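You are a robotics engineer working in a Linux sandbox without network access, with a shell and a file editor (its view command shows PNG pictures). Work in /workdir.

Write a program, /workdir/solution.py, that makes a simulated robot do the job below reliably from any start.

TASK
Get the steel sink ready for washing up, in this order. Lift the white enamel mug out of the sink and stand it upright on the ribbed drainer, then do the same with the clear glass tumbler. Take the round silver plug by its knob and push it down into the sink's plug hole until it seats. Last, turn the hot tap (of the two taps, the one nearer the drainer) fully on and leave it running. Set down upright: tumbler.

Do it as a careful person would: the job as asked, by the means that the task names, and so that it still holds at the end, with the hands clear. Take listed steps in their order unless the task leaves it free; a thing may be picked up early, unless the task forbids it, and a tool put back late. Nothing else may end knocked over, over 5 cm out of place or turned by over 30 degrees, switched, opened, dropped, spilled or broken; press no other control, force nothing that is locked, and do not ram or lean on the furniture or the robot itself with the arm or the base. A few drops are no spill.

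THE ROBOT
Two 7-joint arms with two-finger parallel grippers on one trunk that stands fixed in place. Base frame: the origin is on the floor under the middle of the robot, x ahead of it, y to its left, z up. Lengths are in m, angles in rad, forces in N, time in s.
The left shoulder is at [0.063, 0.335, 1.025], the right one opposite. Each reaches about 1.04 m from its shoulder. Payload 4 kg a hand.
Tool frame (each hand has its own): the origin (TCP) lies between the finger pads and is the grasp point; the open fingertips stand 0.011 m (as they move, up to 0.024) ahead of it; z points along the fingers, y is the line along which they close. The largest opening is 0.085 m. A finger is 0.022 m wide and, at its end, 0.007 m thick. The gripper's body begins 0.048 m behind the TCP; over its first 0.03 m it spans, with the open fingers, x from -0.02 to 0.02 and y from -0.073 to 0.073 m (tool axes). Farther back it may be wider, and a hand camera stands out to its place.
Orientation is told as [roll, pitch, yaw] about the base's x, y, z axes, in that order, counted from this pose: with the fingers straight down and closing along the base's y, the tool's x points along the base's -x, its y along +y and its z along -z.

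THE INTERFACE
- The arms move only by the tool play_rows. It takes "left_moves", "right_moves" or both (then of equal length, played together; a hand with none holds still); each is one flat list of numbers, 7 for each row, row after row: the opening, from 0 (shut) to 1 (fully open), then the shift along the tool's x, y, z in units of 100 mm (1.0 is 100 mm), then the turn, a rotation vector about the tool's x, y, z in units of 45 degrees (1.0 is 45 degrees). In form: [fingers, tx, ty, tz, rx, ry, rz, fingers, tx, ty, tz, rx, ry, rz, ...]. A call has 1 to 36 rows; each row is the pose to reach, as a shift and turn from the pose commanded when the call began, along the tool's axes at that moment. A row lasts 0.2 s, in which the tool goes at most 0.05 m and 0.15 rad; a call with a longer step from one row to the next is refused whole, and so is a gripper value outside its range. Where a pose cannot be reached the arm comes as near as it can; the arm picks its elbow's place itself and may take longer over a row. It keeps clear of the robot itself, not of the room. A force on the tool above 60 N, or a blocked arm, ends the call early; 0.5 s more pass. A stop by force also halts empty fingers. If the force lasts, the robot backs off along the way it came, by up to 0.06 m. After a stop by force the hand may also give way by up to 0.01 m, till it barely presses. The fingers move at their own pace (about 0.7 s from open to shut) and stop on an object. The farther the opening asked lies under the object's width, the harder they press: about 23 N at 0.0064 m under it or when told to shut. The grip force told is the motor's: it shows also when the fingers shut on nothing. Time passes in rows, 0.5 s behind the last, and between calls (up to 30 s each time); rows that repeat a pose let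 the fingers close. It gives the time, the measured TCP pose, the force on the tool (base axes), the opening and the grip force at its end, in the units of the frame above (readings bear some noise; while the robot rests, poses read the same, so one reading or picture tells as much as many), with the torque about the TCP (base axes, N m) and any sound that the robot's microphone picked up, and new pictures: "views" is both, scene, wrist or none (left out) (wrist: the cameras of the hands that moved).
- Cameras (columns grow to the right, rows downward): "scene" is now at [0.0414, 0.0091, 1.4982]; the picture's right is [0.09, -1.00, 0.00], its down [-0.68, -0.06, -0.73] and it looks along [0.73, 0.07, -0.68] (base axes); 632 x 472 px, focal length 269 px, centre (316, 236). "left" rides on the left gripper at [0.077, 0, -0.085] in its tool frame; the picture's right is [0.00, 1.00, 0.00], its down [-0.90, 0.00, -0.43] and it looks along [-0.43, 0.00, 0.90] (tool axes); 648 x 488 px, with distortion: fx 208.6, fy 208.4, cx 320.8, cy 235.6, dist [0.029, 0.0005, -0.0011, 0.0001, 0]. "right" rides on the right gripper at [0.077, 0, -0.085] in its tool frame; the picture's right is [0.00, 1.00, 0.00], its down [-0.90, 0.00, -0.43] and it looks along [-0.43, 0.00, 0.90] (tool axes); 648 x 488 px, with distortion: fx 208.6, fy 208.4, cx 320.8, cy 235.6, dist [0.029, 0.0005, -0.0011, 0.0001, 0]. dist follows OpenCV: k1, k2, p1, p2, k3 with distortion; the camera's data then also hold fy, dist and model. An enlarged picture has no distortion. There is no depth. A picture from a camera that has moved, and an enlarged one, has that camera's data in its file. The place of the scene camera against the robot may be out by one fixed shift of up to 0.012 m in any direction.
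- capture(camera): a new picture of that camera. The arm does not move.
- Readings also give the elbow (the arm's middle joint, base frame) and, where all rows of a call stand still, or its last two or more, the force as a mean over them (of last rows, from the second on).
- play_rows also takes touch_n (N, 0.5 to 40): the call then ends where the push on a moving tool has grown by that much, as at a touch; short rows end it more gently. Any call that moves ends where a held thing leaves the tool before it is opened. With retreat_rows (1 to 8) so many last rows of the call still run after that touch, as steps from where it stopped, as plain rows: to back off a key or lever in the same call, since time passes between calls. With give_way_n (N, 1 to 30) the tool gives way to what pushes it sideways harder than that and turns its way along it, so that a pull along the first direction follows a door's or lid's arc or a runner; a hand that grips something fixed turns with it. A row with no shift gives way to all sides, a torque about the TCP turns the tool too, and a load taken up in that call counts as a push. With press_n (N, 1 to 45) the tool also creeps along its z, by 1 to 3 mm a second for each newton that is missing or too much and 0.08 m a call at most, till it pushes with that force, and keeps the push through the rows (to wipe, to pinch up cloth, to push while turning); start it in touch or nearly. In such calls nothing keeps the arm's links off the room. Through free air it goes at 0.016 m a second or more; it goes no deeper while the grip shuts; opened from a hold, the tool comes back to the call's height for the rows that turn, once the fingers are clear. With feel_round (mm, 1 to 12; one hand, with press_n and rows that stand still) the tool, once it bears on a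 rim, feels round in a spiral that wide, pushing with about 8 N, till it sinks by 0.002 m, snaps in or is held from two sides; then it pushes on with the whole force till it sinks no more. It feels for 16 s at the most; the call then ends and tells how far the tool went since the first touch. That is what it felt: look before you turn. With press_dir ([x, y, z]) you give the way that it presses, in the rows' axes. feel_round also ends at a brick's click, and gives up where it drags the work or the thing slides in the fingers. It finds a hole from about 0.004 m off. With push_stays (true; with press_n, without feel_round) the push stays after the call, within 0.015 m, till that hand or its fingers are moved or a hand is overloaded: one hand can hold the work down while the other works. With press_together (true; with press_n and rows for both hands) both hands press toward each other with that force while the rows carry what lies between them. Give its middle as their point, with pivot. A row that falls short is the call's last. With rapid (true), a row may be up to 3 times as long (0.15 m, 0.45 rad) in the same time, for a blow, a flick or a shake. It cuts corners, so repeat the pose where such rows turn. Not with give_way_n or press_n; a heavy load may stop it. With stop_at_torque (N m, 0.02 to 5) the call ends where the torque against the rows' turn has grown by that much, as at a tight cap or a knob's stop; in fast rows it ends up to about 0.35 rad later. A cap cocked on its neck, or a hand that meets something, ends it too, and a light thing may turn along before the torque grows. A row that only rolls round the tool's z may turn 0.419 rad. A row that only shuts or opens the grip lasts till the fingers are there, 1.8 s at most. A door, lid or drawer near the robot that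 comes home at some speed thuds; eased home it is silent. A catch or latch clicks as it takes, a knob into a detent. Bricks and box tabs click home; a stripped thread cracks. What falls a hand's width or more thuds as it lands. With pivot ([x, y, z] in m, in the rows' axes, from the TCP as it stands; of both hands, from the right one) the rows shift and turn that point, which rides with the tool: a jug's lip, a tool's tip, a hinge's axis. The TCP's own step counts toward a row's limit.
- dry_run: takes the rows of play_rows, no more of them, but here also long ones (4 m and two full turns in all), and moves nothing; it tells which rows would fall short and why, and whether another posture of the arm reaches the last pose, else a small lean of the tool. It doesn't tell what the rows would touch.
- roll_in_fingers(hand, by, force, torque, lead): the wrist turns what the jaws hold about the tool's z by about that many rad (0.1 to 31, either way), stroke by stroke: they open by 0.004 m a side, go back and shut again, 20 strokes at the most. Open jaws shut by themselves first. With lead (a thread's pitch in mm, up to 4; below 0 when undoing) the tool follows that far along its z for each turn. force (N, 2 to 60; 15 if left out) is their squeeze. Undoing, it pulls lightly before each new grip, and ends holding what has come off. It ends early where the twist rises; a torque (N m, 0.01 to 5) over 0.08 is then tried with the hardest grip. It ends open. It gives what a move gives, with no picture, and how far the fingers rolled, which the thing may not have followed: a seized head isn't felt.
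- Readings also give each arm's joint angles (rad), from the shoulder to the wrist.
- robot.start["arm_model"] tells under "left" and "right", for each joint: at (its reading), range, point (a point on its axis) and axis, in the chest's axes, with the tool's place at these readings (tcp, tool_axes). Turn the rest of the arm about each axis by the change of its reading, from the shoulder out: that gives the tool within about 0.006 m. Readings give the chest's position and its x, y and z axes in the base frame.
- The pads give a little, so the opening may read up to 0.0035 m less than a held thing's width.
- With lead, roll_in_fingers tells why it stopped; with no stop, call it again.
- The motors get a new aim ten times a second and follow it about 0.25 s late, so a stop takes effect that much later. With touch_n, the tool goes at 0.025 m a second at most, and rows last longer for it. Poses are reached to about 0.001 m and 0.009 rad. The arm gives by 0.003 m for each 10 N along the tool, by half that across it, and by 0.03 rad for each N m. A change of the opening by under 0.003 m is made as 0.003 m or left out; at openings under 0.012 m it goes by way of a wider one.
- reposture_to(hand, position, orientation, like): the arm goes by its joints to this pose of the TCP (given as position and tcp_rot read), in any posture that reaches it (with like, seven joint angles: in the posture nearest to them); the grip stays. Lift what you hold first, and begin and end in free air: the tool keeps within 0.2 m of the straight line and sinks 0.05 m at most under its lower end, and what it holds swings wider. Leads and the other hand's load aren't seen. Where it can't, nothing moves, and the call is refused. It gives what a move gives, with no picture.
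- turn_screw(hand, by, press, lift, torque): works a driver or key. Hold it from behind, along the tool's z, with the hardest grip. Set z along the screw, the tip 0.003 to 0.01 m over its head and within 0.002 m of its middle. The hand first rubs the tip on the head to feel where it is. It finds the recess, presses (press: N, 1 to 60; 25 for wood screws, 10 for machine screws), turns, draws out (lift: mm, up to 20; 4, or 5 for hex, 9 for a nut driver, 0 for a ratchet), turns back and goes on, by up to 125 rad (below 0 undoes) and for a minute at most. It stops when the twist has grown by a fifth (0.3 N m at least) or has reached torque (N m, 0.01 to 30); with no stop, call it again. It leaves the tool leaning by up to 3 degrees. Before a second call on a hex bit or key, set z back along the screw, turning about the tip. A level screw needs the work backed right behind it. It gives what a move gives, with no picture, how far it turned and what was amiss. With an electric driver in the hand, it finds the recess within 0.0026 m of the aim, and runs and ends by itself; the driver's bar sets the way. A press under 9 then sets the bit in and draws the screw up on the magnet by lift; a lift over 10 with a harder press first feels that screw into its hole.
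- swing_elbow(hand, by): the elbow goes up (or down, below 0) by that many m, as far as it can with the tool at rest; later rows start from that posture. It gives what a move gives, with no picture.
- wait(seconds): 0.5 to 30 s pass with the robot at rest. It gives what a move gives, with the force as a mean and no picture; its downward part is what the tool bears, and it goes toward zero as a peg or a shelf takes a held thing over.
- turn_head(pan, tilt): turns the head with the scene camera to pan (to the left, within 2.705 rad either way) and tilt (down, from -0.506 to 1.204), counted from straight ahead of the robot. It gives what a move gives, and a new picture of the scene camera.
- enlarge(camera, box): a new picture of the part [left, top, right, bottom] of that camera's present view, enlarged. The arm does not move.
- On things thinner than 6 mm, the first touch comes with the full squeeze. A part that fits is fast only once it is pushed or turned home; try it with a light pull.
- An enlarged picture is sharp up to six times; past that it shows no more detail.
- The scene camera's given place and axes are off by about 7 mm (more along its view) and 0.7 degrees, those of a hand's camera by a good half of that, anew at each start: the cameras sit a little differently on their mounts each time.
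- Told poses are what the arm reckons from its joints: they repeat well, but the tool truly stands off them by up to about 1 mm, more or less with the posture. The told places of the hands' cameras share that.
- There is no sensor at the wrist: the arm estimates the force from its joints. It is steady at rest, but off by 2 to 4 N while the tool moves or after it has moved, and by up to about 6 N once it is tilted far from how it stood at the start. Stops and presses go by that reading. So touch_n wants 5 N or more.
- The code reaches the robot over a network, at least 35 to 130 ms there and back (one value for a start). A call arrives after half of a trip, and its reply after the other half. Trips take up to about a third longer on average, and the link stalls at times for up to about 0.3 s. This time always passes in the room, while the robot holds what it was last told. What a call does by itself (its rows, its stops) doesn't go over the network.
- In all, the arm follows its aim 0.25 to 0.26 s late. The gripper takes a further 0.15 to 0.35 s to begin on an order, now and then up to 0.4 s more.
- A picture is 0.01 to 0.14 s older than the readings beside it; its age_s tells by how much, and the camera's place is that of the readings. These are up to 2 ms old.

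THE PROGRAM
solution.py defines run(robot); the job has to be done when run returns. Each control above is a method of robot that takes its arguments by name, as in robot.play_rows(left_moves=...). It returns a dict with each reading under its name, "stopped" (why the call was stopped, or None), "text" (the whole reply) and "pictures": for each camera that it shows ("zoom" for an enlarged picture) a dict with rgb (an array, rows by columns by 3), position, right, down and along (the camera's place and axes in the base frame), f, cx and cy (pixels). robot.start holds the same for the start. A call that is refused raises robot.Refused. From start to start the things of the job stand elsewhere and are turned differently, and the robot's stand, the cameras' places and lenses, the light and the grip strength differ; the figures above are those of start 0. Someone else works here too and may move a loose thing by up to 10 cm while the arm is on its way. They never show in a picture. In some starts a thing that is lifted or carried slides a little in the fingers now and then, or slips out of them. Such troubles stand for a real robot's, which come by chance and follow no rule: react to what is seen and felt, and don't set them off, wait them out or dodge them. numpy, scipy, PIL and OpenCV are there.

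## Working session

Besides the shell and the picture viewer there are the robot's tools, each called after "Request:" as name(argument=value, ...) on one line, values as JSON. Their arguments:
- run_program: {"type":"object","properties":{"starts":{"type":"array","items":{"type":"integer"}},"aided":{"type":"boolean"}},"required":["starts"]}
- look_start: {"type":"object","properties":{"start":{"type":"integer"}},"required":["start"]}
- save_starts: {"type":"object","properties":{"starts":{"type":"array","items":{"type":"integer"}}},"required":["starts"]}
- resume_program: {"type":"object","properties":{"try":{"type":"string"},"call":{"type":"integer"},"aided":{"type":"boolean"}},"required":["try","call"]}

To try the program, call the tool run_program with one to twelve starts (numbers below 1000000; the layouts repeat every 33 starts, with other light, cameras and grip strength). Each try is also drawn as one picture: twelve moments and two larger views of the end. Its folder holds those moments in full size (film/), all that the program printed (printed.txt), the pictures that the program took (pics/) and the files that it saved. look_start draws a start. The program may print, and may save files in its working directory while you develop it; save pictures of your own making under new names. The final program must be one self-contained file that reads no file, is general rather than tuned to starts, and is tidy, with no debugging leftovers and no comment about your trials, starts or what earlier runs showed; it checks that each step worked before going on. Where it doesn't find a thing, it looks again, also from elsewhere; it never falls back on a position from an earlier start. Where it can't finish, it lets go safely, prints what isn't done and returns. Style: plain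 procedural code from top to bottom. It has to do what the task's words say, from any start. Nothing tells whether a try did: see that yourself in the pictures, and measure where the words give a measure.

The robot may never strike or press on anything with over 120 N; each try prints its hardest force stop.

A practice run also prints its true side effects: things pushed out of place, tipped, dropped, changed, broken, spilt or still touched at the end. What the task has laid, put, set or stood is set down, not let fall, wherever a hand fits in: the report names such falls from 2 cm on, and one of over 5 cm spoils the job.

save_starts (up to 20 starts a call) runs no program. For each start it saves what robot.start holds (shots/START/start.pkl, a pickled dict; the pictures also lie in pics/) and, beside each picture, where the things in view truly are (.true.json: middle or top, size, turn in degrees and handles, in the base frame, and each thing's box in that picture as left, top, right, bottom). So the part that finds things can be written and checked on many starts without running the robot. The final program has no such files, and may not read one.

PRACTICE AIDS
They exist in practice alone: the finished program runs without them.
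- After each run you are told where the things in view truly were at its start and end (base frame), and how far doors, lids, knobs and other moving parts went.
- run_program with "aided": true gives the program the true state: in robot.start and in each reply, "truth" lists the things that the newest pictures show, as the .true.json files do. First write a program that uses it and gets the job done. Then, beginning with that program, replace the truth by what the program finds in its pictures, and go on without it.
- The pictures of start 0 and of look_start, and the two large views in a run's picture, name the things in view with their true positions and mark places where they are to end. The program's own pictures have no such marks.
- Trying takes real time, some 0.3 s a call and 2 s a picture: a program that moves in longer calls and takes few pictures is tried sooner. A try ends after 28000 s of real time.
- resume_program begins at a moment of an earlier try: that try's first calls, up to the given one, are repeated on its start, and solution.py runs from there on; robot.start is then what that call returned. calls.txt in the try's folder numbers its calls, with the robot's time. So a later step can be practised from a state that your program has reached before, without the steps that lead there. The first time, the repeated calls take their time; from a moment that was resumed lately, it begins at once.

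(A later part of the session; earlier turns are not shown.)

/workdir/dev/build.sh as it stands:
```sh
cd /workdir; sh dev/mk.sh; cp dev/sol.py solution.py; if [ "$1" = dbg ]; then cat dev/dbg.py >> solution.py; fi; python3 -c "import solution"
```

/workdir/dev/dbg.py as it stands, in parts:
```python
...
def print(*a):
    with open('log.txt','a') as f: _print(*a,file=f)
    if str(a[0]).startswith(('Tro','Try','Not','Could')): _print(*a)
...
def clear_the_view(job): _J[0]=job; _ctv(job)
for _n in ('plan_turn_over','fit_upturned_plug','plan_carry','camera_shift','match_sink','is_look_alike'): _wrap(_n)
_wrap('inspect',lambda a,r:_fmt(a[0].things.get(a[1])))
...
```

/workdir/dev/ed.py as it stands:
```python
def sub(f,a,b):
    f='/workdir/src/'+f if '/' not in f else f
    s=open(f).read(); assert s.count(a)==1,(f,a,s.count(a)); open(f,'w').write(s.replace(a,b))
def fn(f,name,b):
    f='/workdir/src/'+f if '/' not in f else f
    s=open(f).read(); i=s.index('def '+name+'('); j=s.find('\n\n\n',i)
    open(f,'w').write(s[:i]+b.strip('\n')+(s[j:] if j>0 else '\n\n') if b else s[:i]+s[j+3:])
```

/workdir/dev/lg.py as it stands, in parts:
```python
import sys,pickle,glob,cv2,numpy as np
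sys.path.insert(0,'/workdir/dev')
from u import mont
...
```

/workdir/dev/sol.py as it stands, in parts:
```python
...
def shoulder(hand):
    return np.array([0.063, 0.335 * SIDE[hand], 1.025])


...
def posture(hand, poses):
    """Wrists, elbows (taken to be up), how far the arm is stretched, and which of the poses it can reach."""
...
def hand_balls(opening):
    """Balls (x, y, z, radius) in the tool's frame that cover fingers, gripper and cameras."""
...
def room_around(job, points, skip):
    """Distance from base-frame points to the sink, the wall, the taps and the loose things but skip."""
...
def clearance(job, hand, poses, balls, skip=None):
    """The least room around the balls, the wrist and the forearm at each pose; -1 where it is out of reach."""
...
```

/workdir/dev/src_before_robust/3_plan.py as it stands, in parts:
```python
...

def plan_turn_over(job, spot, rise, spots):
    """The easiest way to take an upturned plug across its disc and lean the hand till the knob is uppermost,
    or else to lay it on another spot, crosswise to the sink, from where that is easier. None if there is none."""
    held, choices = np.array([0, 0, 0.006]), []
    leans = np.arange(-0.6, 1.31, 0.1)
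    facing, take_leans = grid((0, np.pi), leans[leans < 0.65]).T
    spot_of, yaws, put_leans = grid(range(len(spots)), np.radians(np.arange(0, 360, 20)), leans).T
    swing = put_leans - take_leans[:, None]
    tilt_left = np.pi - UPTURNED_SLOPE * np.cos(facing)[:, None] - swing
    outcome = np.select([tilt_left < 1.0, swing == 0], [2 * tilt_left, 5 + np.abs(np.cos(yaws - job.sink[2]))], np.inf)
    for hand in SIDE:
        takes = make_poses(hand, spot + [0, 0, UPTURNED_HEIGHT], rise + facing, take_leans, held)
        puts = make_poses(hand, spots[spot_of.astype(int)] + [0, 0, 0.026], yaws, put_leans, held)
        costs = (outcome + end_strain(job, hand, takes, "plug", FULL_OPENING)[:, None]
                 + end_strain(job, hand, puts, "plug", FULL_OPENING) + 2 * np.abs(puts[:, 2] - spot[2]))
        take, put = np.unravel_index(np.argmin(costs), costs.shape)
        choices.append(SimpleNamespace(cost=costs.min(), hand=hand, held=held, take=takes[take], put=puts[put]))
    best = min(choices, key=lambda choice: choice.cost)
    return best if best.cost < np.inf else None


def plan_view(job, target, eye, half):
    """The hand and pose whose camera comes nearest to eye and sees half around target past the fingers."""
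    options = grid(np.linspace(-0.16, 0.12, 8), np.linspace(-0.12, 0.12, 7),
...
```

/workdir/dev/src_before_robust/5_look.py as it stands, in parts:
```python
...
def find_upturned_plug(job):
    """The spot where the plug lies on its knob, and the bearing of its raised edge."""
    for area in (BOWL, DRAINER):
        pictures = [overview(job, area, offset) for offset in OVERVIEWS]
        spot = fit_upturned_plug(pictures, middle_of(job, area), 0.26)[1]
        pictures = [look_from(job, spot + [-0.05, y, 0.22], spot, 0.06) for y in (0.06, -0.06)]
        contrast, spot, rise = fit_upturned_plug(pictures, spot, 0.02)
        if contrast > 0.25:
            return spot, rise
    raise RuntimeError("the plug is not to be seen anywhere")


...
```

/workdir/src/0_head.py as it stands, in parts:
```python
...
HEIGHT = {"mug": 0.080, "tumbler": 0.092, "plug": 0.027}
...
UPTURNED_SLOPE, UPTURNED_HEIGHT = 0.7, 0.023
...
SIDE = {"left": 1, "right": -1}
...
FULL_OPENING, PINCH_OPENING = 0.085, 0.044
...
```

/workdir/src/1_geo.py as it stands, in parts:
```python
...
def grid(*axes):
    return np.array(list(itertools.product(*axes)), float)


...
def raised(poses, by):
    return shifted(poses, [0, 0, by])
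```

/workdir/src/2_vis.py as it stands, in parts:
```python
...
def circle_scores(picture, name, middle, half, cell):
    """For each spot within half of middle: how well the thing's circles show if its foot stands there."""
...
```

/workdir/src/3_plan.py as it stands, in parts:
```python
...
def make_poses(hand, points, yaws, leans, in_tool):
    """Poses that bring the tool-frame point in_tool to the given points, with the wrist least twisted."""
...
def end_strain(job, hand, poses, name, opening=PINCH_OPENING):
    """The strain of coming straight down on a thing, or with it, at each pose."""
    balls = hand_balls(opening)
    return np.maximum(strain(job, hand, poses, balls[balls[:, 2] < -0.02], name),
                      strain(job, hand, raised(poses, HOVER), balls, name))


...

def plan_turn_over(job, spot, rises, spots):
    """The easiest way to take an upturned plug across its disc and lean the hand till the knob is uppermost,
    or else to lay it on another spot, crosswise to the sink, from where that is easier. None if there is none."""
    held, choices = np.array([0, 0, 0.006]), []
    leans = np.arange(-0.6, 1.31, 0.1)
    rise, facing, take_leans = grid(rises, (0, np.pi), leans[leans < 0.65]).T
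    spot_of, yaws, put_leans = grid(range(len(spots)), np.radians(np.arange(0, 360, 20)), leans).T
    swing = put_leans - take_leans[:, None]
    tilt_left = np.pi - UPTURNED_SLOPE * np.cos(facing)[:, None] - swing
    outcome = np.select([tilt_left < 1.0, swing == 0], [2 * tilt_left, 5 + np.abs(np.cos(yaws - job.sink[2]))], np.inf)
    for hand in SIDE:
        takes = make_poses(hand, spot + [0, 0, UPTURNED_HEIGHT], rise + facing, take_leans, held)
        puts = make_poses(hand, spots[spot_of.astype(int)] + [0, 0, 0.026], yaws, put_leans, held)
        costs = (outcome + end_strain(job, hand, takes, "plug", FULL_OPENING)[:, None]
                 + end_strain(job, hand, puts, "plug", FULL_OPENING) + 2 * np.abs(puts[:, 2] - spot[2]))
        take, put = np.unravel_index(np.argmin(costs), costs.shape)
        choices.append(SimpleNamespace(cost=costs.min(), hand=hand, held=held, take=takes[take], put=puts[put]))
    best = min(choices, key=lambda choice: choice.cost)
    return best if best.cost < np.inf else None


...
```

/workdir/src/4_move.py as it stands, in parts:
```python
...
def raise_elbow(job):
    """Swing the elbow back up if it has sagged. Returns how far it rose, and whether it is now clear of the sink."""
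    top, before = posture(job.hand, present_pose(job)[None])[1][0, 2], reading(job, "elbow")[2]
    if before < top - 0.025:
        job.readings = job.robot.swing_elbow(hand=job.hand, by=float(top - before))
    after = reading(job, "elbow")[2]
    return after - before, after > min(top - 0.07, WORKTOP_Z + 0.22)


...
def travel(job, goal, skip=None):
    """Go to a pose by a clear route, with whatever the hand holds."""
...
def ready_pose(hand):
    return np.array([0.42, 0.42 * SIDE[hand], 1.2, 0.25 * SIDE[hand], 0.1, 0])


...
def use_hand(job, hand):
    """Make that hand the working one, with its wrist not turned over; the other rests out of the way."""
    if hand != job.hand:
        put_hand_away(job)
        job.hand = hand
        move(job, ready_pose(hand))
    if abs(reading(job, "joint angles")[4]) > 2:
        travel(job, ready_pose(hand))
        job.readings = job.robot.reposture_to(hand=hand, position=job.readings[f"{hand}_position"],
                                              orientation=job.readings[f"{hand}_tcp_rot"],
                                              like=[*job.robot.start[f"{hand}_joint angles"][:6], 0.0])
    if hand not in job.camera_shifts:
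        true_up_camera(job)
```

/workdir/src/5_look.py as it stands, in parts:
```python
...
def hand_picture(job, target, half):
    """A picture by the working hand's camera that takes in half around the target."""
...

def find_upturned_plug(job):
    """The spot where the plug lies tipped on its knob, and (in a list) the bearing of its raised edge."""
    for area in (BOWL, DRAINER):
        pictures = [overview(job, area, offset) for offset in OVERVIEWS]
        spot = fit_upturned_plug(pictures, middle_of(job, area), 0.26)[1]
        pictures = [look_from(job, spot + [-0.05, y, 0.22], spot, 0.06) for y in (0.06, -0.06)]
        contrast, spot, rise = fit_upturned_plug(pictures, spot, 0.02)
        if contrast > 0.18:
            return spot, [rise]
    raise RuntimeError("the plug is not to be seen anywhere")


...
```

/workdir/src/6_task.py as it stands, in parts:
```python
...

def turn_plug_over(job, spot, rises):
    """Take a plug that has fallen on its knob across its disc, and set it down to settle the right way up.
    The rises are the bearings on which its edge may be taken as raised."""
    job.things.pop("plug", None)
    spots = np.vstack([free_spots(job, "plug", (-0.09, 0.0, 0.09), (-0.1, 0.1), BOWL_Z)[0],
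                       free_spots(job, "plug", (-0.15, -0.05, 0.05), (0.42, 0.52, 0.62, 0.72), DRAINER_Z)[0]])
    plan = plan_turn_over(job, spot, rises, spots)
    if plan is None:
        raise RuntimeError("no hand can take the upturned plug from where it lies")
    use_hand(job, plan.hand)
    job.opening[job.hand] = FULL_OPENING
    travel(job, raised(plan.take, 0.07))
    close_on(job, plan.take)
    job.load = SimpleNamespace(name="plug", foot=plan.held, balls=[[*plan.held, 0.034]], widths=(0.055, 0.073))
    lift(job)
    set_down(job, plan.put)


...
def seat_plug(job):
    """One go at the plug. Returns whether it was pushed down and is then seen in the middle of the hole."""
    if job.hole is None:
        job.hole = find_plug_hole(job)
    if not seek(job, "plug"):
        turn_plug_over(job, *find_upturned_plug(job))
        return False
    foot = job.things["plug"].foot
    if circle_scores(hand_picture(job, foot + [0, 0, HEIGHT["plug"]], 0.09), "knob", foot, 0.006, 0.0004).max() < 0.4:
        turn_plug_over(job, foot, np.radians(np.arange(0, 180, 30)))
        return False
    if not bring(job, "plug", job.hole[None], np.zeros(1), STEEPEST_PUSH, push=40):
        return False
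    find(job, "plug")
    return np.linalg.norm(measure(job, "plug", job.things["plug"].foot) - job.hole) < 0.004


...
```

```bash
cd /workdir && grep match_sink runs/029_start19/log.txt | tail -1 | cut -c1-150; python3 - <<'E'
import sys; sys.path.insert(0,'dev')
from sol import *
np.set_printoptions(precision=3,suppress=True,linewidth=200)
job=SimpleNamespace(sink=np.array([.73,-.178,0]),things={})
for hand,pose,el,y in (('left',[0.7248,-0.1713,0.6547,-0.8726,0.904,0],1.0749,-.178),('right',[0.7251,-0.281,0.6559,0.8766,0.899,0.003],1.0311,-.278),('right',[0.7281,-0.2243,0.6653,0.9166,0.915,-0.037],1.027,-.228),('right',[0.7232,-0.2854,0.6517,0.8776,0.901,-0.007],1.0619,-.278)):
    job.sink[1]=y
    pose=np.array([pose]); w,e,s,r=posture(hand,pose); w,e,s=w[0],e[0],s[0]
    out=(w-shoulder(hand))/s; c=shoulder(hand)+out*((e-shoulder(hand))@out); up=e-c
    ang=np.arccos(np.clip((el-c[2])/up[2],-1,1)); print(hand,'top',e[2].round(3),'ang',ang.round(2),'stretch',s.round(3),clearance(job,hand,pose,hand_balls(.044)[:8]))
    for a in (0,ang,-ang): print('  ',room_around(job,np.linspace(w,c+Rotation.from_rotvec(out*a).apply(up),15),None))
E
```

```text
  35 match_sink pic#16 [0.6918 0.1183 0.902 ] 0.75 0.003 arr(33,) -> (0.5146, [ 0.7279 -0.1783 -0.0106]) 
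left top 1.101 ang 0.54 stretch 0.624 [0.008]
   [0.093 0.086 0.079 0.072 0.067 0.065 0.069 0.078 0.092 0.108 0.126 0.144 0.163 0.181 0.199]
   [0.093 0.091 0.08  0.064 0.05  0.042 0.046 0.059 0.075 0.091 0.108 0.124 0.14  0.157 0.173]
   [0.093 0.079 0.066 0.053 0.041 0.037 0.044 0.059 0.075 0.091 0.108 0.124 0.14  0.157 0.173]
right top 1.139 ang 1.02 stretch 0.554 [0.025]
   [0.096 0.098 0.096 0.088 0.085 0.087 0.095 0.107 0.122 0.139 0.157 0.176 0.196 0.217 0.237]
   [0.096 0.085 0.074 0.062 0.051 0.038 0.031 0.038 0.051 0.064 0.077 0.09  0.103 0.116 0.129]
   [0.096 0.105 0.098 0.091 0.084 0.078 0.074 0.073 0.076 0.08  0.088 0.096 0.107 0.118 0.13 ]
right top 1.148 ang 1.07 stretch 0.54 [0.028]
   [0.102 0.103 0.096 0.09  0.088 0.093 0.102 0.115 0.13  0.147 0.166 0.185 0.205 0.226 0.246]
   [0.102 0.088 0.075 0.061 0.048 0.037 0.031 0.039 0.051 0.063 0.076 0.088 0.1   0.113 0.125]
   [0.102 0.103 0.095 0.087 0.078 0.071 0.067 0.066 0.068 0.073 0.081 0.09  0.101 0.113 0.125]
right top 1.136 ang 0.84 stretch 0.552 [0.021]
   [0.093 0.095 0.092 0.085 0.081 0.083 0.091 0.103 0.118 0.135 0.154 0.173 0.193 0.213 0.234]
   [0.093 0.083 0.074 0.064 0.055 0.046 0.044 0.052 0.067 0.082 0.098 0.113 0.129 0.144 0.16 ]
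   [0.093 0.102 0.095 0.089 0.083 0.079 0.078 0.081 0.088 0.096 0.107 0.119 0.132 0.146 0.161]
```

```bash
cd /workdir && python3 - <<'E'
import sys; sys.path.insert(0,'/workdir/dev')
from ed import *
fn('3_plan.py','plan_turn_over','''
def plan_turn_over(job, spot, rise, spots):
    """The easiest way to take an upturned plug across its disc and lean the hand till the knob is uppermost,
    or else to lay it on another spot, crosswise to the sink, from where that is easier. None if there is none."""
    held, choices = np.array([0, 0, 0.006]), []
    leans = np.arange(-0.6, 1.31, 0.1)
    facing, take_leans = grid(np.radians(np.arange(0, 360, 20)), leans[leans < 0.85]).T
    spot_of, yaws, put_leans = grid(range(len(spots)), np.radians(np.arange(0, 360, 20)), leans).T
    swing = put_leans - take_leans[:, None]
    tilt_left = np.pi - UPTURNED_SLOPE * np.cos(facing)[:, None] - swing
    askew = np.abs(np.sin(facing))[:, None]
    outcome = 3 * askew + np.select([(tilt_left < 1.0) & (askew < 0.1), swing == 0],
                                    [3 * tilt_left, 5 + np.abs(np.cos(yaws - job.sink[2]))], np.inf)
    for hand in SIDE:
        takes = make_poses(hand, spot + [0, 0, UPTURNED_HEIGHT], rise + facing, take_leans, held)
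        puts = make_poses(hand, spots[spot_of.astype(int)] + [0, 0, 0.026], yaws, put_leans, held)
        costs = (outcome + end_strain(job, hand, takes, "plug", FULL_OPENING)[:, None]
                 + end_strain(job, hand, puts, "plug", FULL_OPENING) + 2 * np.abs(puts[:, 2] - spot[2]))
        take, put = np.unravel_index(np.argmin(costs), costs.shape)
        choices.append(SimpleNamespace(cost=costs.min(), hand=hand, held=held, take=takes[take], put=puts[put]))
    best = min(choices, key=lambda choice: choice.cost)
    return best if best.cost < np.inf else None
''')
sub('5_look.py','return spot, [rise]','return spot, rise')
sub('5_look.py',' (in a list)','')
sub('6_task.py','''def turn_plug_over(job, spot, rises):
    """Take a plug that has fallen on its knob across its disc, and set it down to settle the right way up.
    The rises are the bearings on which its edge may be taken as raised."""
''','''def turn_plug_over(job, spot, rise):
    """Take a plug that has fallen on its knob across its disc, and set it down to settle the right way up."""
''')
sub('6_task.py','plan_turn_over(job, spot, rises, spots)','plan_turn_over(job, spot, rise, spots)')
sub('6_task.py','widths=(0.055, 0.073)','widths=(0.015, 0.073)')
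sub('6_task.py','''    foot = job.things["plug"].foot
    if circle_scores(hand_picture(job, foot + [0, 0, HEIGHT["plug"]], 0.09), "knob", foot, 0.006, 0.0004).max() < 0.4:
        turn_plug_over(job, foot, np.radians(np.arange(0, 180, 30)))
''','''    if not knob_is_up(job):
        turn_plug_over(job, job.things["plug"].foot, job.sink[2])
''')
sub('5_look.py','''def find_upturned_plug(job):''','''def knob_is_up(job):
    """Whether the plug under the hand shows its knob, and does not balance on it."""
    foot = job.things["plug"].foot
    picture = hand_picture(job, foot + [0, 0, HEIGHT["plug"]], 0.09)
    return circle_scores(picture, "knob", foot, 0.006, 0.0004).max() > 0.4


def find_upturned_plug(job):''')
sub('4_move.py','''        travel(job, ready_pose(hand))
        job.readings = job.robot.reposture_to''','''        travel(job, ready_pose(hand) + [0.13, 0, 0, 0, 0.6, 0])
        job.readings = job.robot.reposture_to''')
sub('4_move.py','top - 0.025','top - 0.018')
sub('/workdir/dev/dbg.py',"'is_look_alike')","'is_look_alike','knob_is_up')")
E
sh dev/build.sh dbg
```

```text
(no output)
```

Request:
run_program(starts=[200,201,202,203,204,205,206,207,208,209,210,229])

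```text
start 200: the program ran to its end; ended at 454 s after 225 calls; force stops 0; side effects: none; picture: runs/030_start200/film.png
truly, at the start (base frame, m): enamel mug middle [0.81, 0.035, 0.657], turned 83.0 degrees; catering sink drainer top [0.725, 0.395, 0.895], turned -90.0 degrees; tumbler middle [0.543, -0.389, 0.663], turned 2.0 degrees; plug middle [0.567, 0.306, 0.908], turned -36.0 degrees; catering sink plug hole top [0.73, -0.178, 0.617], turned -90.0 degrees; hot tap head middle [0.99, -0.088, 1.073], turned to 0.0 degrees (shut 0.0, open 85.0)
truly, at the end (base frame, m): enamel mug middle [0.873, 0.384, 0.935], turned 70.0 degrees; catering sink drainer top [0.725, 0.395, 0.895], turned -90.0 degrees; tumbler middle [0.607, 0.513, 0.941], turned 65.0 degrees; plug middle [0.728, -0.178, 0.63], turned -65.0 degrees; catering sink plug hole top [0.73, -0.178, 0.617], turned -90.0 degrees; hot tap head middle [0.99, -0.088, 1.073], turned to 85.0 degrees (shut 0.0, open 85.0)
truly, parts that move: hot tap head turns from 0 (shut) to 85 (open) degrees: 0 at the start, 0 to 85 on the way, 85 at the end; cold tap head turns from 0 (shut) to 85 (open) degrees: 0 at the start, 0 to 0 on the way, 0 at the end
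Trouble: the mug is no longer where it was.

start 201: the program ran to its end; ended at 327 s after 169 calls; force stops 0; side effects: none; picture: runs/030_start201/film.png
truly, at the start (base frame, m): enamel mug middle [0.797, -0.01, 0.657], turned 140.0 degrees; catering sink drainer top [0.725, 0.445, 0.895], turned -90.0 degrees; tumbler middle [0.862, -0.363, 0.663], turned 53.0 degrees; plug middle [0.72, 0.374, 0.908], turned -137.0 degrees; catering sink plug hole top [0.73, -0.128, 0.617], turned -90.0 degrees; hot tap head middle [0.99, -0.038, 1.073], turned to 0.0 degrees (shut 0.0, open 85.0)
truly, at the end (base frame, m): enamel mug middle [0.587, 0.555, 0.935], turned -166.0 degrees; catering sink drainer top [0.725, 0.445, 0.895], turned -90.0 degrees; tumbler middle [0.558, 0.298, 0.941], turned 153.0 degrees; plug middle [0.729, -0.128, 0.63], turned -112.0 degrees; catering sink plug hole top [0.73, -0.128, 0.617], turned -90.0 degrees; hot tap head middle [0.99, -0.038, 1.073], turned to 85.0 degrees (shut 0.0, open 85.0)
truly, parts that move: hot tap head turns from 0 (shut) to 85 (open) degrees: 0 at the start, 0 to 85 on the way, 85 at the end; cold tap head turns from 0 (shut) to 85 (open) degrees: 0 at the start, 0 to 0 on the way, 0 at the end
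Trouble: the plug is no longer where it was.

start 202: the program ran to its end; ended at 330 s after 168 calls; force stops 0; side effects: none; picture: runs/030_start202/film.png
truly, at the start (base frame, m): enamel mug middle [0.87, -0.121, 0.657], turned 60.0 degrees; catering sink drainer top [0.725, 0.345, 0.895], turned -90.0 degrees; tumbler middle [0.626, -0.316, 0.663], turned 40.0 degrees; plug middle [0.563, 0.216, 0.908], turned 137.0 degrees; catering sink plug hole top [0.73, -0.228, 0.617], turned -90.0 degrees; hot tap head middle [0.99, -0.138, 1.073], turned to 0.0 degrees (shut 0.0, open 85.0)
truly, at the end (base frame, m): enamel mug middle [0.741, 0.182, 0.935], turned 50.0 degrees; catering sink drainer top [0.725, 0.345, 0.895], turned -90.0 degrees; tumbler middle [0.845, 0.372, 0.941], turned 86.0 degrees; plug middle [0.729, -0.228, 0.63], turned 107.0 degrees; catering sink plug hole top [0.73, -0.228, 0.617], turned -90.0 degrees; hot tap head middle [0.99, -0.138, 1.073], turned to 85.0 degrees (shut 0.0, open 85.0)
truly, parts that move: hot tap head turns from 0 (shut) to 85 (open) degrees: 0 at the start, 0 to 85 on the way, 85 at the end; cold tap head turns from 0 (shut) to 85 (open) degrees: 0 at the start, 0 to 0 on the way, 0 at the end
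Trouble: the mug is no longer where it was.

start 203: the program ran to its end; ended at 321 s after 163 calls; force stops 0; side effects: none; picture: runs/030_start203/film.png
truly, at the start (base frame, m): enamel mug middle [0.595, -0.062, 0.657], turned -95.0 degrees; catering sink drainer top [0.725, 0.345, 0.895], turned -90.0 degrees; tumbler middle [0.8, -0.307, 0.663], turned 46.0 degrees; plug middle [0.524, 0.352, 0.908], turned -35.0 degrees; catering sink plug hole top [0.73, -0.228, 0.617], turned -90.0 degrees; hot tap head middle [0.99, -0.138, 1.073], turned to 0.0 degrees (shut 0.0, open 85.0)
truly, at the end (base frame, m): enamel mug middle [0.694, 0.468, 0.935], turned 28.0 degrees; catering sink drainer top [0.725, 0.345, 0.895], turned -90.0 degrees; tumbler middle [0.562, 0.182, 0.941], turned 88.0 degrees; plug middle [0.727, -0.229, 0.63], turned -85.0 degrees; catering sink plug hole top [0.73, -0.228, 0.617], turned -90.0 degrees; hot tap head middle [0.99, -0.138, 1.073], turned to 85.0 degrees (shut 0.0, open 85.0)
truly, parts that move: hot tap head turns from 0 (shut) to 85 (open) degrees: 0 at the start, 0 to 85 on the way, 85 at the end; cold tap head turns from 0 (shut) to 85 (open) degrees: 0 at the start, 0 to 0 on the way, 0 at the end

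start 204: the program ran to its end; ended at 294 s after 165 calls; force stops 0; side effects: none; picture: runs/030_start204/film.png
truly, at the start (base frame, m): enamel mug middle [0.872, -0.146, 0.657], turned 146.0 degrees; catering sink drainer top [0.725, 0.295, 0.895], turned -90.0 degrees; tumbler middle [0.801, -0.438, 0.663], turned 89.0 degrees; plug middle [0.58, 0.327, 0.908], turned 57.0 degrees; catering sink plug hole top [0.73, -0.278, 0.617], turned -90.0 degrees; hot tap head middle [0.99, -0.188, 1.073], turned to 0.0 degrees (shut 0.0, open 85.0)
truly, at the end (base frame, m): enamel mug middle [0.711, 0.122, 0.935], turned -170.0 degrees; catering sink drainer top [0.725, 0.295, 0.895], turned -90.0 degrees; tumbler middle [0.561, 0.138, 0.941], turned 131.0 degrees; plug middle [0.729, -0.278, 0.63], turned -3.0 degrees; catering sink plug hole top [0.73, -0.278, 0.617], turned -90.0 degrees; hot tap head middle [0.99, -0.188, 1.073], turned to 85.0 degrees (shut 0.0, open 85.0)
truly, parts that move: hot tap head turns from 0 (shut) to 85 (open) degrees: 0 at the start, 0 to 85 on the way, 85 at the end; cold tap head turns from 0 (shut) to 85 (open) degrees: 0 at the start, 0 to 0 on the way, 0 at the end

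start 205: the program ran to its end; ended at 333 s after 164 calls; force stops 0; side effects: none; picture: runs/030_start205/film.png
truly, at the start (base frame, m): enamel mug middle [0.659, 0.002, 0.657], turned -96.0 degrees; catering sink drainer top [0.725, 0.445, 0.895], turned -90.0 degrees; tumbler middle [0.835, -0.172, 0.663], turned 1.0 degrees; plug middle [0.635, 0.264, 0.908], turned 146.0 degrees; catering sink plug hole top [0.73, -0.128, 0.617], turned -90.0 degrees; hot tap head middle [0.99, -0.038, 1.073], turned to 0.0 degrees (shut 0.0, open 85.0)
truly, at the end (base frame, m): enamel mug middle [0.61, 0.473, 0.935], turned -54.0 degrees; catering sink drainer top [0.725, 0.445, 0.895], turned -90.0 degrees; tumbler middle [0.76, 0.397, 0.941], turned 21.0 degrees; plug middle [0.73, -0.127, 0.63], turned 116.0 degrees; catering sink plug hole top [0.73, -0.128, 0.617], turned -90.0 degrees; hot tap head middle [0.99, -0.038, 1.073], turned to 85.0 degrees (shut 0.0, open 85.0)
truly, parts that move: hot tap head turns from 0 (shut) to 85 (open) degrees: 0 at the start, 0 to 85 on the way, 85 at the end; cold tap head turns from 0 (shut) to 85 (open) degrees: 0 at the start, 0 to 0 on the way, 0 at the end

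start 206: the program ran to its end; ended at 276 s after 138 calls; force stops 0; side effects: none; picture: runs/030_start206/film.png
truly, at the start (base frame, m): enamel mug middle [0.773, -0.062, 0.657], turned 47.0 degrees; catering sink drainer top [0.725, 0.445, 0.895], turned -90.0 degrees; tumbler middle [0.532, -0.336, 0.663], turned -114.0 degrees; plug middle [0.501, 0.411, 0.908], turned 132.0 degrees; catering sink plug hole top [0.73, -0.128, 0.617], turned -90.0 degrees; hot tap head middle [0.99, -0.038, 1.073], turned to 0.0 degrees (shut 0.0, open 85.0)
truly, at the end (base frame, m): enamel mug middle [0.792, 0.375, 0.935], turned 101.0 degrees; catering sink drainer top [0.725, 0.445, 0.895], turned -90.0 degrees; tumbler middle [0.797, 0.574, 0.941], turned 10.0 degrees; plug middle [0.732, -0.128, 0.63], turned 83.0 degrees; catering sink plug hole top [0.73, -0.128, 0.617], turned -90.0 degrees; hot tap head middle [0.99, -0.038, 1.073], turned to 85.0 degrees (shut 0.0, open 85.0)
truly, parts that move: hot tap head turns from 0 (shut) to 85 (open) degrees: 0 at the start, 0 to 85 on the way, 85 at the end; cold tap head turns from 0 (shut) to 85 (open) degrees: 0 at the start, 0 to 0 on the way, 0 at the end

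start 207: the program ran to its end; ended at 336 s after 183 calls; force stops 0; side effects: none; picture: runs/030_start207/film.png
truly, at the start (base frame, m): enamel mug middle [0.872, -0.13, 0.657], turned 19.0 degrees; catering sink drainer top [0.725, 0.345, 0.895], turned -90.0 degrees; tumbler middle [0.783, -0.282, 0.663], turned -44.0 degrees; plug middle [0.607, 0.319, 0.908], turned 131.0 degrees; catering sink plug hole top [0.73, -0.228, 0.617], turned -90.0 degrees; hot tap head middle [0.99, -0.138, 1.073], turned to 0.0 degrees (shut 0.0, open 85.0)
truly, at the end (base frame, m): enamel mug middle [0.725, 0.201, 0.935], turned 66.0 degrees; catering sink drainer top [0.725, 0.345, 0.895], turned -90.0 degrees; tumbler middle [0.57, 0.194, 0.941], turned -5.0 degrees; plug middle [0.729, -0.228, 0.63], turned 58.0 degrees; catering sink plug hole top [0.73, -0.228, 0.617], turned -90.0 degrees; hot tap head middle [0.99, -0.138, 1.073], turned to 85.0 degrees (shut 0.0, open 85.0)
truly, parts that move: hot tap head turns from 0 (shut) to 85 (open) degrees: 0 at the start, 0 to 85 on the way, 85 at the end; cold tap head turns from 0 (shut) to 85 (open) degrees: 0 at the start, 0 to 0 on the way, 0 at the end
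Trouble: the tumbler is no longer where it was.

start 208: the program ran to its end; ended at 358 s after 183 calls; force stops 0; side effects: none; picture: runs/030_start208/film.png
truly, at the start (base frame, m): enamel mug middle [0.603, -0.118, 0.657], turned 43.0 degrees; catering sink drainer top [0.725, 0.345, 0.895], turned -90.0 degrees; tumbler middle [0.74, -0.286, 0.663], turned 74.0 degrees; plug middle [0.542, 0.396, 0.908], turned 34.0 degrees; catering sink plug hole top [0.73, -0.228, 0.617], turned -90.0 degrees; hot tap head middle [0.99, -0.138, 1.073], turned to 0.0 degrees (shut 0.0, open 85.0)
truly, at the end (base frame, m): enamel mug middle [0.685, 0.273, 0.935], turned 82.0 degrees; catering sink drainer top [0.725, 0.345, 0.895], turned -90.0 degrees; tumbler middle [0.578, 0.182, 0.941], turned 74.0 degrees; plug middle [0.73, -0.226, 0.63], turned -17.0 degrees; catering sink plug hole top [0.73, -0.228, 0.617], turned -90.0 degrees; hot tap head middle [0.99, -0.138, 1.073], turned to 85.0 degrees (shut 0.0, open 85.0)
truly, parts that move: hot tap head turns from 0 (shut) to 85 (open) degrees: 0 at the start, 0 to 85 on the way, 85 at the end; cold tap head turns from 0 (shut) to 85 (open) degrees: 0 at the start, 0 to 0 on the way, 0 at the end
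Trouble: the mug is no longer where it was.

start 209: the program ran to its end; ended at 323 s after 174 calls; force stops 0; side effects: none; picture: runs/030_start209/film.png
truly, at the start (base frame, m): enamel mug middle [0.839, -0.216, 0.657], turned -5.0 degrees; catering sink drainer top [0.725, 0.445, 0.895], turned -90.0 degrees; tumbler middle [0.523, -0.134, 0.663], turned 78.0 degrees; plug middle [0.705, 0.39, 0.908], turned -170.0 degrees; catering sink plug hole top [0.73, -0.128, 0.617], turned -90.0 degrees; hot tap head middle [0.99, -0.038, 1.073], turned to 0.0 degrees (shut 0.0, open 85.0)
truly, at the end (base frame, m): enamel mug middle [0.602, 0.561, 0.935], turned 96.0 degrees; catering sink drainer top [0.725, 0.445, 0.895], turned -90.0 degrees; tumbler middle [0.561, 0.278, 0.941], turned 128.0 degrees; plug middle [0.73, -0.127, 0.63], turned 176.0 degrees; catering sink plug hole top [0.73, -0.128, 0.617], turned -90.0 degrees; hot tap head middle [0.99, -0.038, 1.073], turned to 85.0 degrees (shut 0.0, open 85.0)
truly, parts that move: hot tap head turns from 0 (shut) to 85 (open) degrees: 0 at the start, 0 to 85 on the way, 85 at the end; cold tap head turns from 0 (shut) to 85 (open) degrees: 0 at the start, 0 to 0 on the way, 0 at the end
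Trouble: the mug has slid far down in the fingers.
Trouble: the plug is no longer where it was.

start 210: the program ran to its end; ended at 224 s after 119 calls; force stops 0; side effects: none; picture: runs/030_start210/film.png
truly, at the start (base frame, m): enamel mug middle [0.686, 0.534, 0.657], turned -42.0 degrees; catering sink drainer top [0.339, 0.757, 0.895], turned -45.0 degrees; tumbler middle [0.595, 0.382, 0.663], turned -93.0 degrees; plug middle [0.266, 0.542, 0.908], turned -98.0 degrees; catering sink plug hole top [0.748, 0.356, 0.617], turned -45.0 degrees; hot tap head middle [0.868, 0.603, 1.073], turned to 0.0 degrees (shut 0.0, open 85.0)
truly, at the end (base frame, m): enamel mug middle [0.527, 0.756, 0.935], turned 26.0 degrees; catering sink drainer top [0.339, 0.757, 0.895], turned -45.0 degrees; tumbler middle [0.312, 0.781, 0.941], turned -43.0 degrees; plug middle [0.747, 0.356, 0.63], turned -148.0 degrees; catering sink plug hole top [0.748, 0.356, 0.617], turned -45.0 degrees; hot tap head middle [0.868, 0.603, 1.073], turned to 85.0 degrees (shut 0.0, open 85.0)
truly, parts that move: hot tap head turns from 0 (shut) to 85 (open) degrees: 0 at the start, 0 to 85 on the way, 85 at the end; cold tap head turns from 0 (shut) to 85 (open) degrees: 0 at the start, 0 to 0 on the way, 0 at the end

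start 229: the program ran to its end; ended at 316 s after 167 calls; force stops 0; side effects: none; picture: runs/030_start229/film.png
truly, at the start (base frame, m): enamel mug middle [0.611, -0.462, 0.657], turned 42.0 degrees; catering sink drainer top [0.969, -0.127, 0.895], turned -135.0 degrees; tumbler middle [0.298, -0.555, 0.663], turned 96.0 degrees; plug middle [0.875, -0.054, 0.908], turned -80.0 degrees; catering sink plug hole top [0.568, -0.535, 0.617], turned -135.0 degrees; hot tap head middle [0.815, -0.656, 1.073], turned to 0.0 degrees (shut 0.0, open 85.0)
truly, at the end (base frame, m): enamel mug middle [0.85, -0.232, 0.935], turned 68.0 degrees; catering sink drainer top [0.969, -0.127, 0.895], turned -135.0 degrees; tumbler middle [0.732, -0.122, 0.941], turned -135.0 degrees; plug middle [0.567, -0.534, 0.63], turned -69.0 degrees; catering sink plug hole top [0.568, -0.535, 0.617], turned -135.0 degrees; hot tap head middle [0.815, -0.656, 1.073], turned to 85.0 degrees (shut 0.0, open 85.0)
truly, parts that move: hot tap head turns from 0 (shut) to 85 (open) degrees: 0 at the start, 0 to 85 on the way, 85 at the end; cold tap head turns from 0 (shut) to 85 (open) degrees: 0 at the start, 0 to 0 on the way, 0 at the end
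```

```bash
cd /workdir; grep -c "leant" runs/030_*/log.txt | tr '\n' ' '; echo; grep -h "  ! call" runs/030_*/log.txt | cut -c1-200 | head; grep -h -c reposture runs/030_*/log.txt | tr '\n' ' '; echo; grep -h "knob_is_up" runs/030_*/log.txt | awk '{print $NF}' | sort | uniq -c; grep "  swing" runs/030_*/log.txt | wc -l; grep "  swing" runs/030_*/log.txt | sort -k7,7 -n -r | head -8 | cut -c10-200; echo; grep -A22 "knob_is_up" runs/030_start203/log.txt | cut -c1-230; grep "plug hole" runs/030_start203/log.txt | cut -c1-160
```

```text
runs/030_start200/log.txt:0 runs/030_start201/log.txt:0 runs/030_start202/log.txt:0 runs/030_start203/log.txt:0 runs/030_start204/log.txt:0 runs/030_start205/log.txt:0 runs/030_start206/log.txt:0 runs/030_start207/log.txt:0 runs/030_start208/log.txt:0 runs/030_start209/log.txt:0 runs/030_start210/log.txt:0 runs/030_start229/log.txt:0 
0 0 0 0 0 0 0 0 0 0 0 1 
     20 True
29
start229/log.txt:  swing 138 1.2 right by 0.114 got 0.024 tcp moved 0.0001 [ 0.5683 -0.5351  0.7477 -0.3506 -0.      0.    ] el 1.20 [-1.   1.1  0.8] 
start229/log.txt:  swing 140 1.7 right by 0.108 got 0.069 tcp moved 0.0005 [ 0.5131 -0.4806  0.8089 -0.7856  0.003   0.    ] el 1.31 [-0.7  0.9  0.2] 
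start229/log.txt:  swing 132 1.0 right by 0.098 got 0.000 tcp moved 0.0002 [ 0.5684 -0.5339  0.6923 -0.3506 -0.      0.    ] el 1.15 [-1.1  1.1  0.8] load
start200/log.txt:  swing 213 4.2 right by 0.073 got 0.067 tcp moved 0.0008 [ 0.9024 -0.0922  1.1158 -0.0106  1.148  -0.002 ] el 1.31 [ 0.5  0.3 -0.9] 
start229/log.txt:  swing 147 2.5 right by 0.058 got 0.044 tcp moved 0.0004 [ 0.5212 -0.4878  0.8176 -0.7816  0.382   0.002 ] el 1.36 [-0.5  0.2 -0.1] 
start229/log.txt:  swing 144 0.9 right by 0.053 got 0.000 tcp moved 0.0001 [ 0.5126 -0.4776  0.6768 -0.7836 -0.     -0.002 ] el 1.22 [-1.   0.8  0.4] 
start229/log.txt:  swing 130 1.5 right by 0.052 got 0.030 tcp moved 0.0006 [ 0.6379 -0.395   0.6903 -0.1726 -0.004  -0.005 ] el 1.21 [-0.6  0.9  0.4] load
start229/log.txt:  swing 160 2.8 right by 0.047 got 0.031 tcp moved 0.0003 [ 0.7365 -0.6115  1.0853 -0.7886  1.154   0.009 ] el 1.37 [ 1.6  0.3 -2.1] 

  210 knob_is_up  -> True 
  210 plan_carry plug [0.5259 0.3518 0.895 ] [[ 0.7297 -0.2293  0.617 ]] [0.] 0.3 -> None 
  210 plan_carry plug [0.5259 0.3518 0.895 ] arr(8, 3) [0.0622 0.0681 0.0648 0.0719 0.0618 0.0689 0.0697 0.0639] 1.05 -> {cost=0.09768 hand=left held=[-0.     0.     0.035] take=[ 0.5259  0.3518  0.93   -0.      0.      0.    ] pu
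  212 locate pic#107 plug [0.5259 0.3518 0.895 ] 0.02 -> (1.008, [0.5259 0.3511 0.895 ]) 
  214 locate pic#109 plug [0.5259 0.3511 0.895 ] 0.02 -> (0.8405, [0.5259 0.3516 0.895 ]) 
  216 feel_toward [ 0.5259  0.3516  0.93   -0.      0.      0.    ] 7 0.005 -> False at [ 0.5256  0.3517  0.9302 -0.0066 -0.     -0.002 ] F [ 1.  -2.6 -0.7] w 0.0447 el 1.3961 q [-0.2  1.1  0.2]
  218 set_fingers 0 -> None at [ 0.5257  0.3517  0.9303 -0.0066 -0.     -0.002 ] F [ 1.2 -2.3 -0.6] w 0.0199 el 1.3959 q [-0.2  1.1  0.2]
    carry 112 219 [0.5256, 0.3521, 0.9702] 0.0199 20.6
    carry 113 223 [0.5753, 0.1091, 1.1593] 0.0199 20.4
    carry 114 227 [0.6068, -0.0806, 0.8302] 0.0199 20.9
    carry 115 229 [0.6067, -0.0798, 0.6927] 0.0199 20.7
    carry 116 233 [0.6061, -0.0802, 0.6524] 0.0199 21.3
  233 feel_toward [ 0.606  -0.0805  0.637  -0.6981  0.      0.    ] 6 0.003 -> True at [ 0.6061 -0.0802  0.6524 -0.6996 -0.      0.    ] F [-0.2 -1.   0. ] w 0.0199 el 1.1179 q [-0.1  1.1  0.1]
    carry 117 234 [0.606, -0.0802, 0.6523] 0.0376 0.0
  234 set_fingers 0.038 -> None at [ 0.606  -0.0802  0.6523 -0.6996 -0.      0.    ] F [ 0.2 -1.4 -0.9] w 0.0376 el 1.1179 q [-0.1  1.1  0.1]
  237 feel_toward [ 0.6061 -0.0802  0.6924 -0.6996  0.      0.    ] 20 0.005 -> False at [ 0.6057 -0.0804  0.6923 -0.6996 -0.      0.    ] F [-0.3 -2.2 -0.9] w 0.0376 el 1.1449 q [-0.1  1.1  0.1]
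  240 set_fingers 0.044 -> None at [ 0.6061 -0.0803  0.7522 -0.6976 -0.      0.    ] F [ 0.5 -1.9 -0.9] w 0.0437 el 1.1789 q [-0.1  1.2  0.1]
  244 set_fingers 0.085 -> None at [ 0.5692 -0.0801  0.809   0.0056  0.003   0.    ] F [ 0.2 -1.3 -1.4] w 0.0848 el 1.2371 q [-0.2  1.2 -0.6]
  244 locate pic#123 plug [ 0.606  -0.0802  0.617 ] 0.03 -> (1.1, [ 0.6072 -0.0802  0.617 ]) 
  244 fit_upturned_plug (pic#123) [ 0.6072 -0.0802  0.617 ] 0.015 -> (0.1177, [ 0.6212 -0.0722  0.617 ], 6.109) 
  244 is_look_alike pic#123 plug [ 0.6072 -0.0802  0.617 ] -> False 
  244 inspect plug [ 0.606  -0.0802  0.617 ] -> True {foot=[ 0.6072 -0.0802  0.617 ] handle=None}
  244 knob_is_up  -> True 
  244 plan_carry plug [ 0.6072 -0.0802  0.617 ] [[ 0.7297 -0.2293  0.617 ]] [0.] 0.3 -> {cost=0.07188 hand=right held=[-0.     0.     0.035] take=[ 0.6072 -0.0802  0.652   0.5236  0.      0.    ] put=[ 0.7297 -0.2293  0.652   0.34
  262 locate pic#131 plug [ 0.6072 -0.0802  0.617 ] 0.02 -> (1.132, [ 0.6067 -0.0802  0.617 ]) 
  264 locate pic#133 plug [ 0.6067 -0.0802  0.617 ] 0.02 -> (0.9632, [ 0.6072 -0.0797  0.617 ]) 
  266 feel_toward [ 0.6072 -0.0797  0.652   0.5236  0.      0.    ] 7 0.005 -> False at [ 0.6072 -0.0791  0.652   0.5166  0.007   0.    ] F [ 1.2 -0.3  1.8] w 0.0437 el 1.1909 q [0.1 0.7 0. ]
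  267 set_fingers 0 -> None at [ 0.6072 -0.0789  0.652   0.5186  0.007   0.    ] F [ 0.7 -0.5  1.7] w 0.0199 el 1.1909 q [0.1 0.7 0. ]
    carry 136 269 [0.6067, -0.0789, 0.6923] 0.0199 21.2
    carry 137 271 [0.7302, -0.2295, 0.6919] 0.0199 21.0
    carry 138 275 [0.7309, -0.2292, 0.6517] 0.0199 20.7
  275 feel_toward [ 0.7297 -0.2293  0.637   0.3491  0.      0.    ] 6 0.003 -> True at [ 0.7309 -0.2292  0.6517  0.3506  0.002  -0.002 ] F [0. 1. 0.] w 0.0199 el 1.1231 q [0.1 1.  0.2]
    carry 139 279 [0.7308, -0.2291, 0.6481] 0.0199 21.0
  279 feel_toward [ 0.7309 -0.2292  0.6017  0.3506  0.002  -0.002 ] 40 0.002 -> True at [ 0.7308 -0.2291  0.6481  0.3506  0.002  -0.002 ] F [-1.2 -0.3  4.6] w 0.0199 el 1.1211 q [0.1 1.  0.2]
    carry 140 280 [0.7295, -0.23, 0.6468] 0.0376 0.1
  280 set_fingers 0.038 -> None at [ 0.7295 -0.23    0.6468  0.3506  0.002  -0.002 ] F [0.2 0.  1.6] w 0.0376 el 1.1211 q [0.1 1.  0.2]
  283 feel_toward [ 0.7308 -0.2291  0.6881  0.3506  0.002  -0.002 ] 20 0.005 -> False at [ 0.7312 -0.2286  0.6886  0.3506  0.004  -0.002 ] F [ 0.1 -0.4  1.2] w 0.0376 el 1.148 q [0.1 1.1 0.2]
  287 set_fingers 0.085 -> None at [ 0.6526 -0.2305  0.8086  0.0056 -0.003   0.    ] F [ 1.4  2.1 -0.7] w 0.0853 el 1.281 q [ 0.   1.  -0.2]
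  287 locate pic#145 plug [ 0.7296 -0.23    0.617 ] 0.03 -> (0.9926, [ 0.7279 -0.2312  0.617 ]) 
  287 fit_upturned_plug (pic#145) [ 0.7279 -0.2312  0.617 ] 0.015 -> (0.1737, [ 0.7439 -0.2132  0.617 ], 4.014) 
  287 is_look_alike pic#145 plug [ 0.7279 -0.2312  0.617 ] -> False 
  287 inspect plug [ 0.7296 -0.23    0.617 ] -> True {foot=[ 0.7279 -0.2312  0.617 ] handle=None}
  289 locate pic#147 plug [ 0.7279 -0.2312  0.617 ] 0.012 -> (0.9743, [ 0.7279 -0.2312  0.617 ]) 
Done: seat the plug
  297 look_at_tap [0.0057 1.15   0.    ] -> ([ 0.9912 -0.1391  1.076 ], 0) {}
  196 locate pic#97 plug hole [ 0.7368 -0.2298  0.617 ] 0.04 -> (0.9986, [ 0.7299 -0.2293  0.617 ]) 
  198 locate pic#99 plug hole [ 0.7299 -0.2293  0.617 ] 0.012 -> (0.8855, [ 0.7297 -0.2293  0.617 ]) 
```

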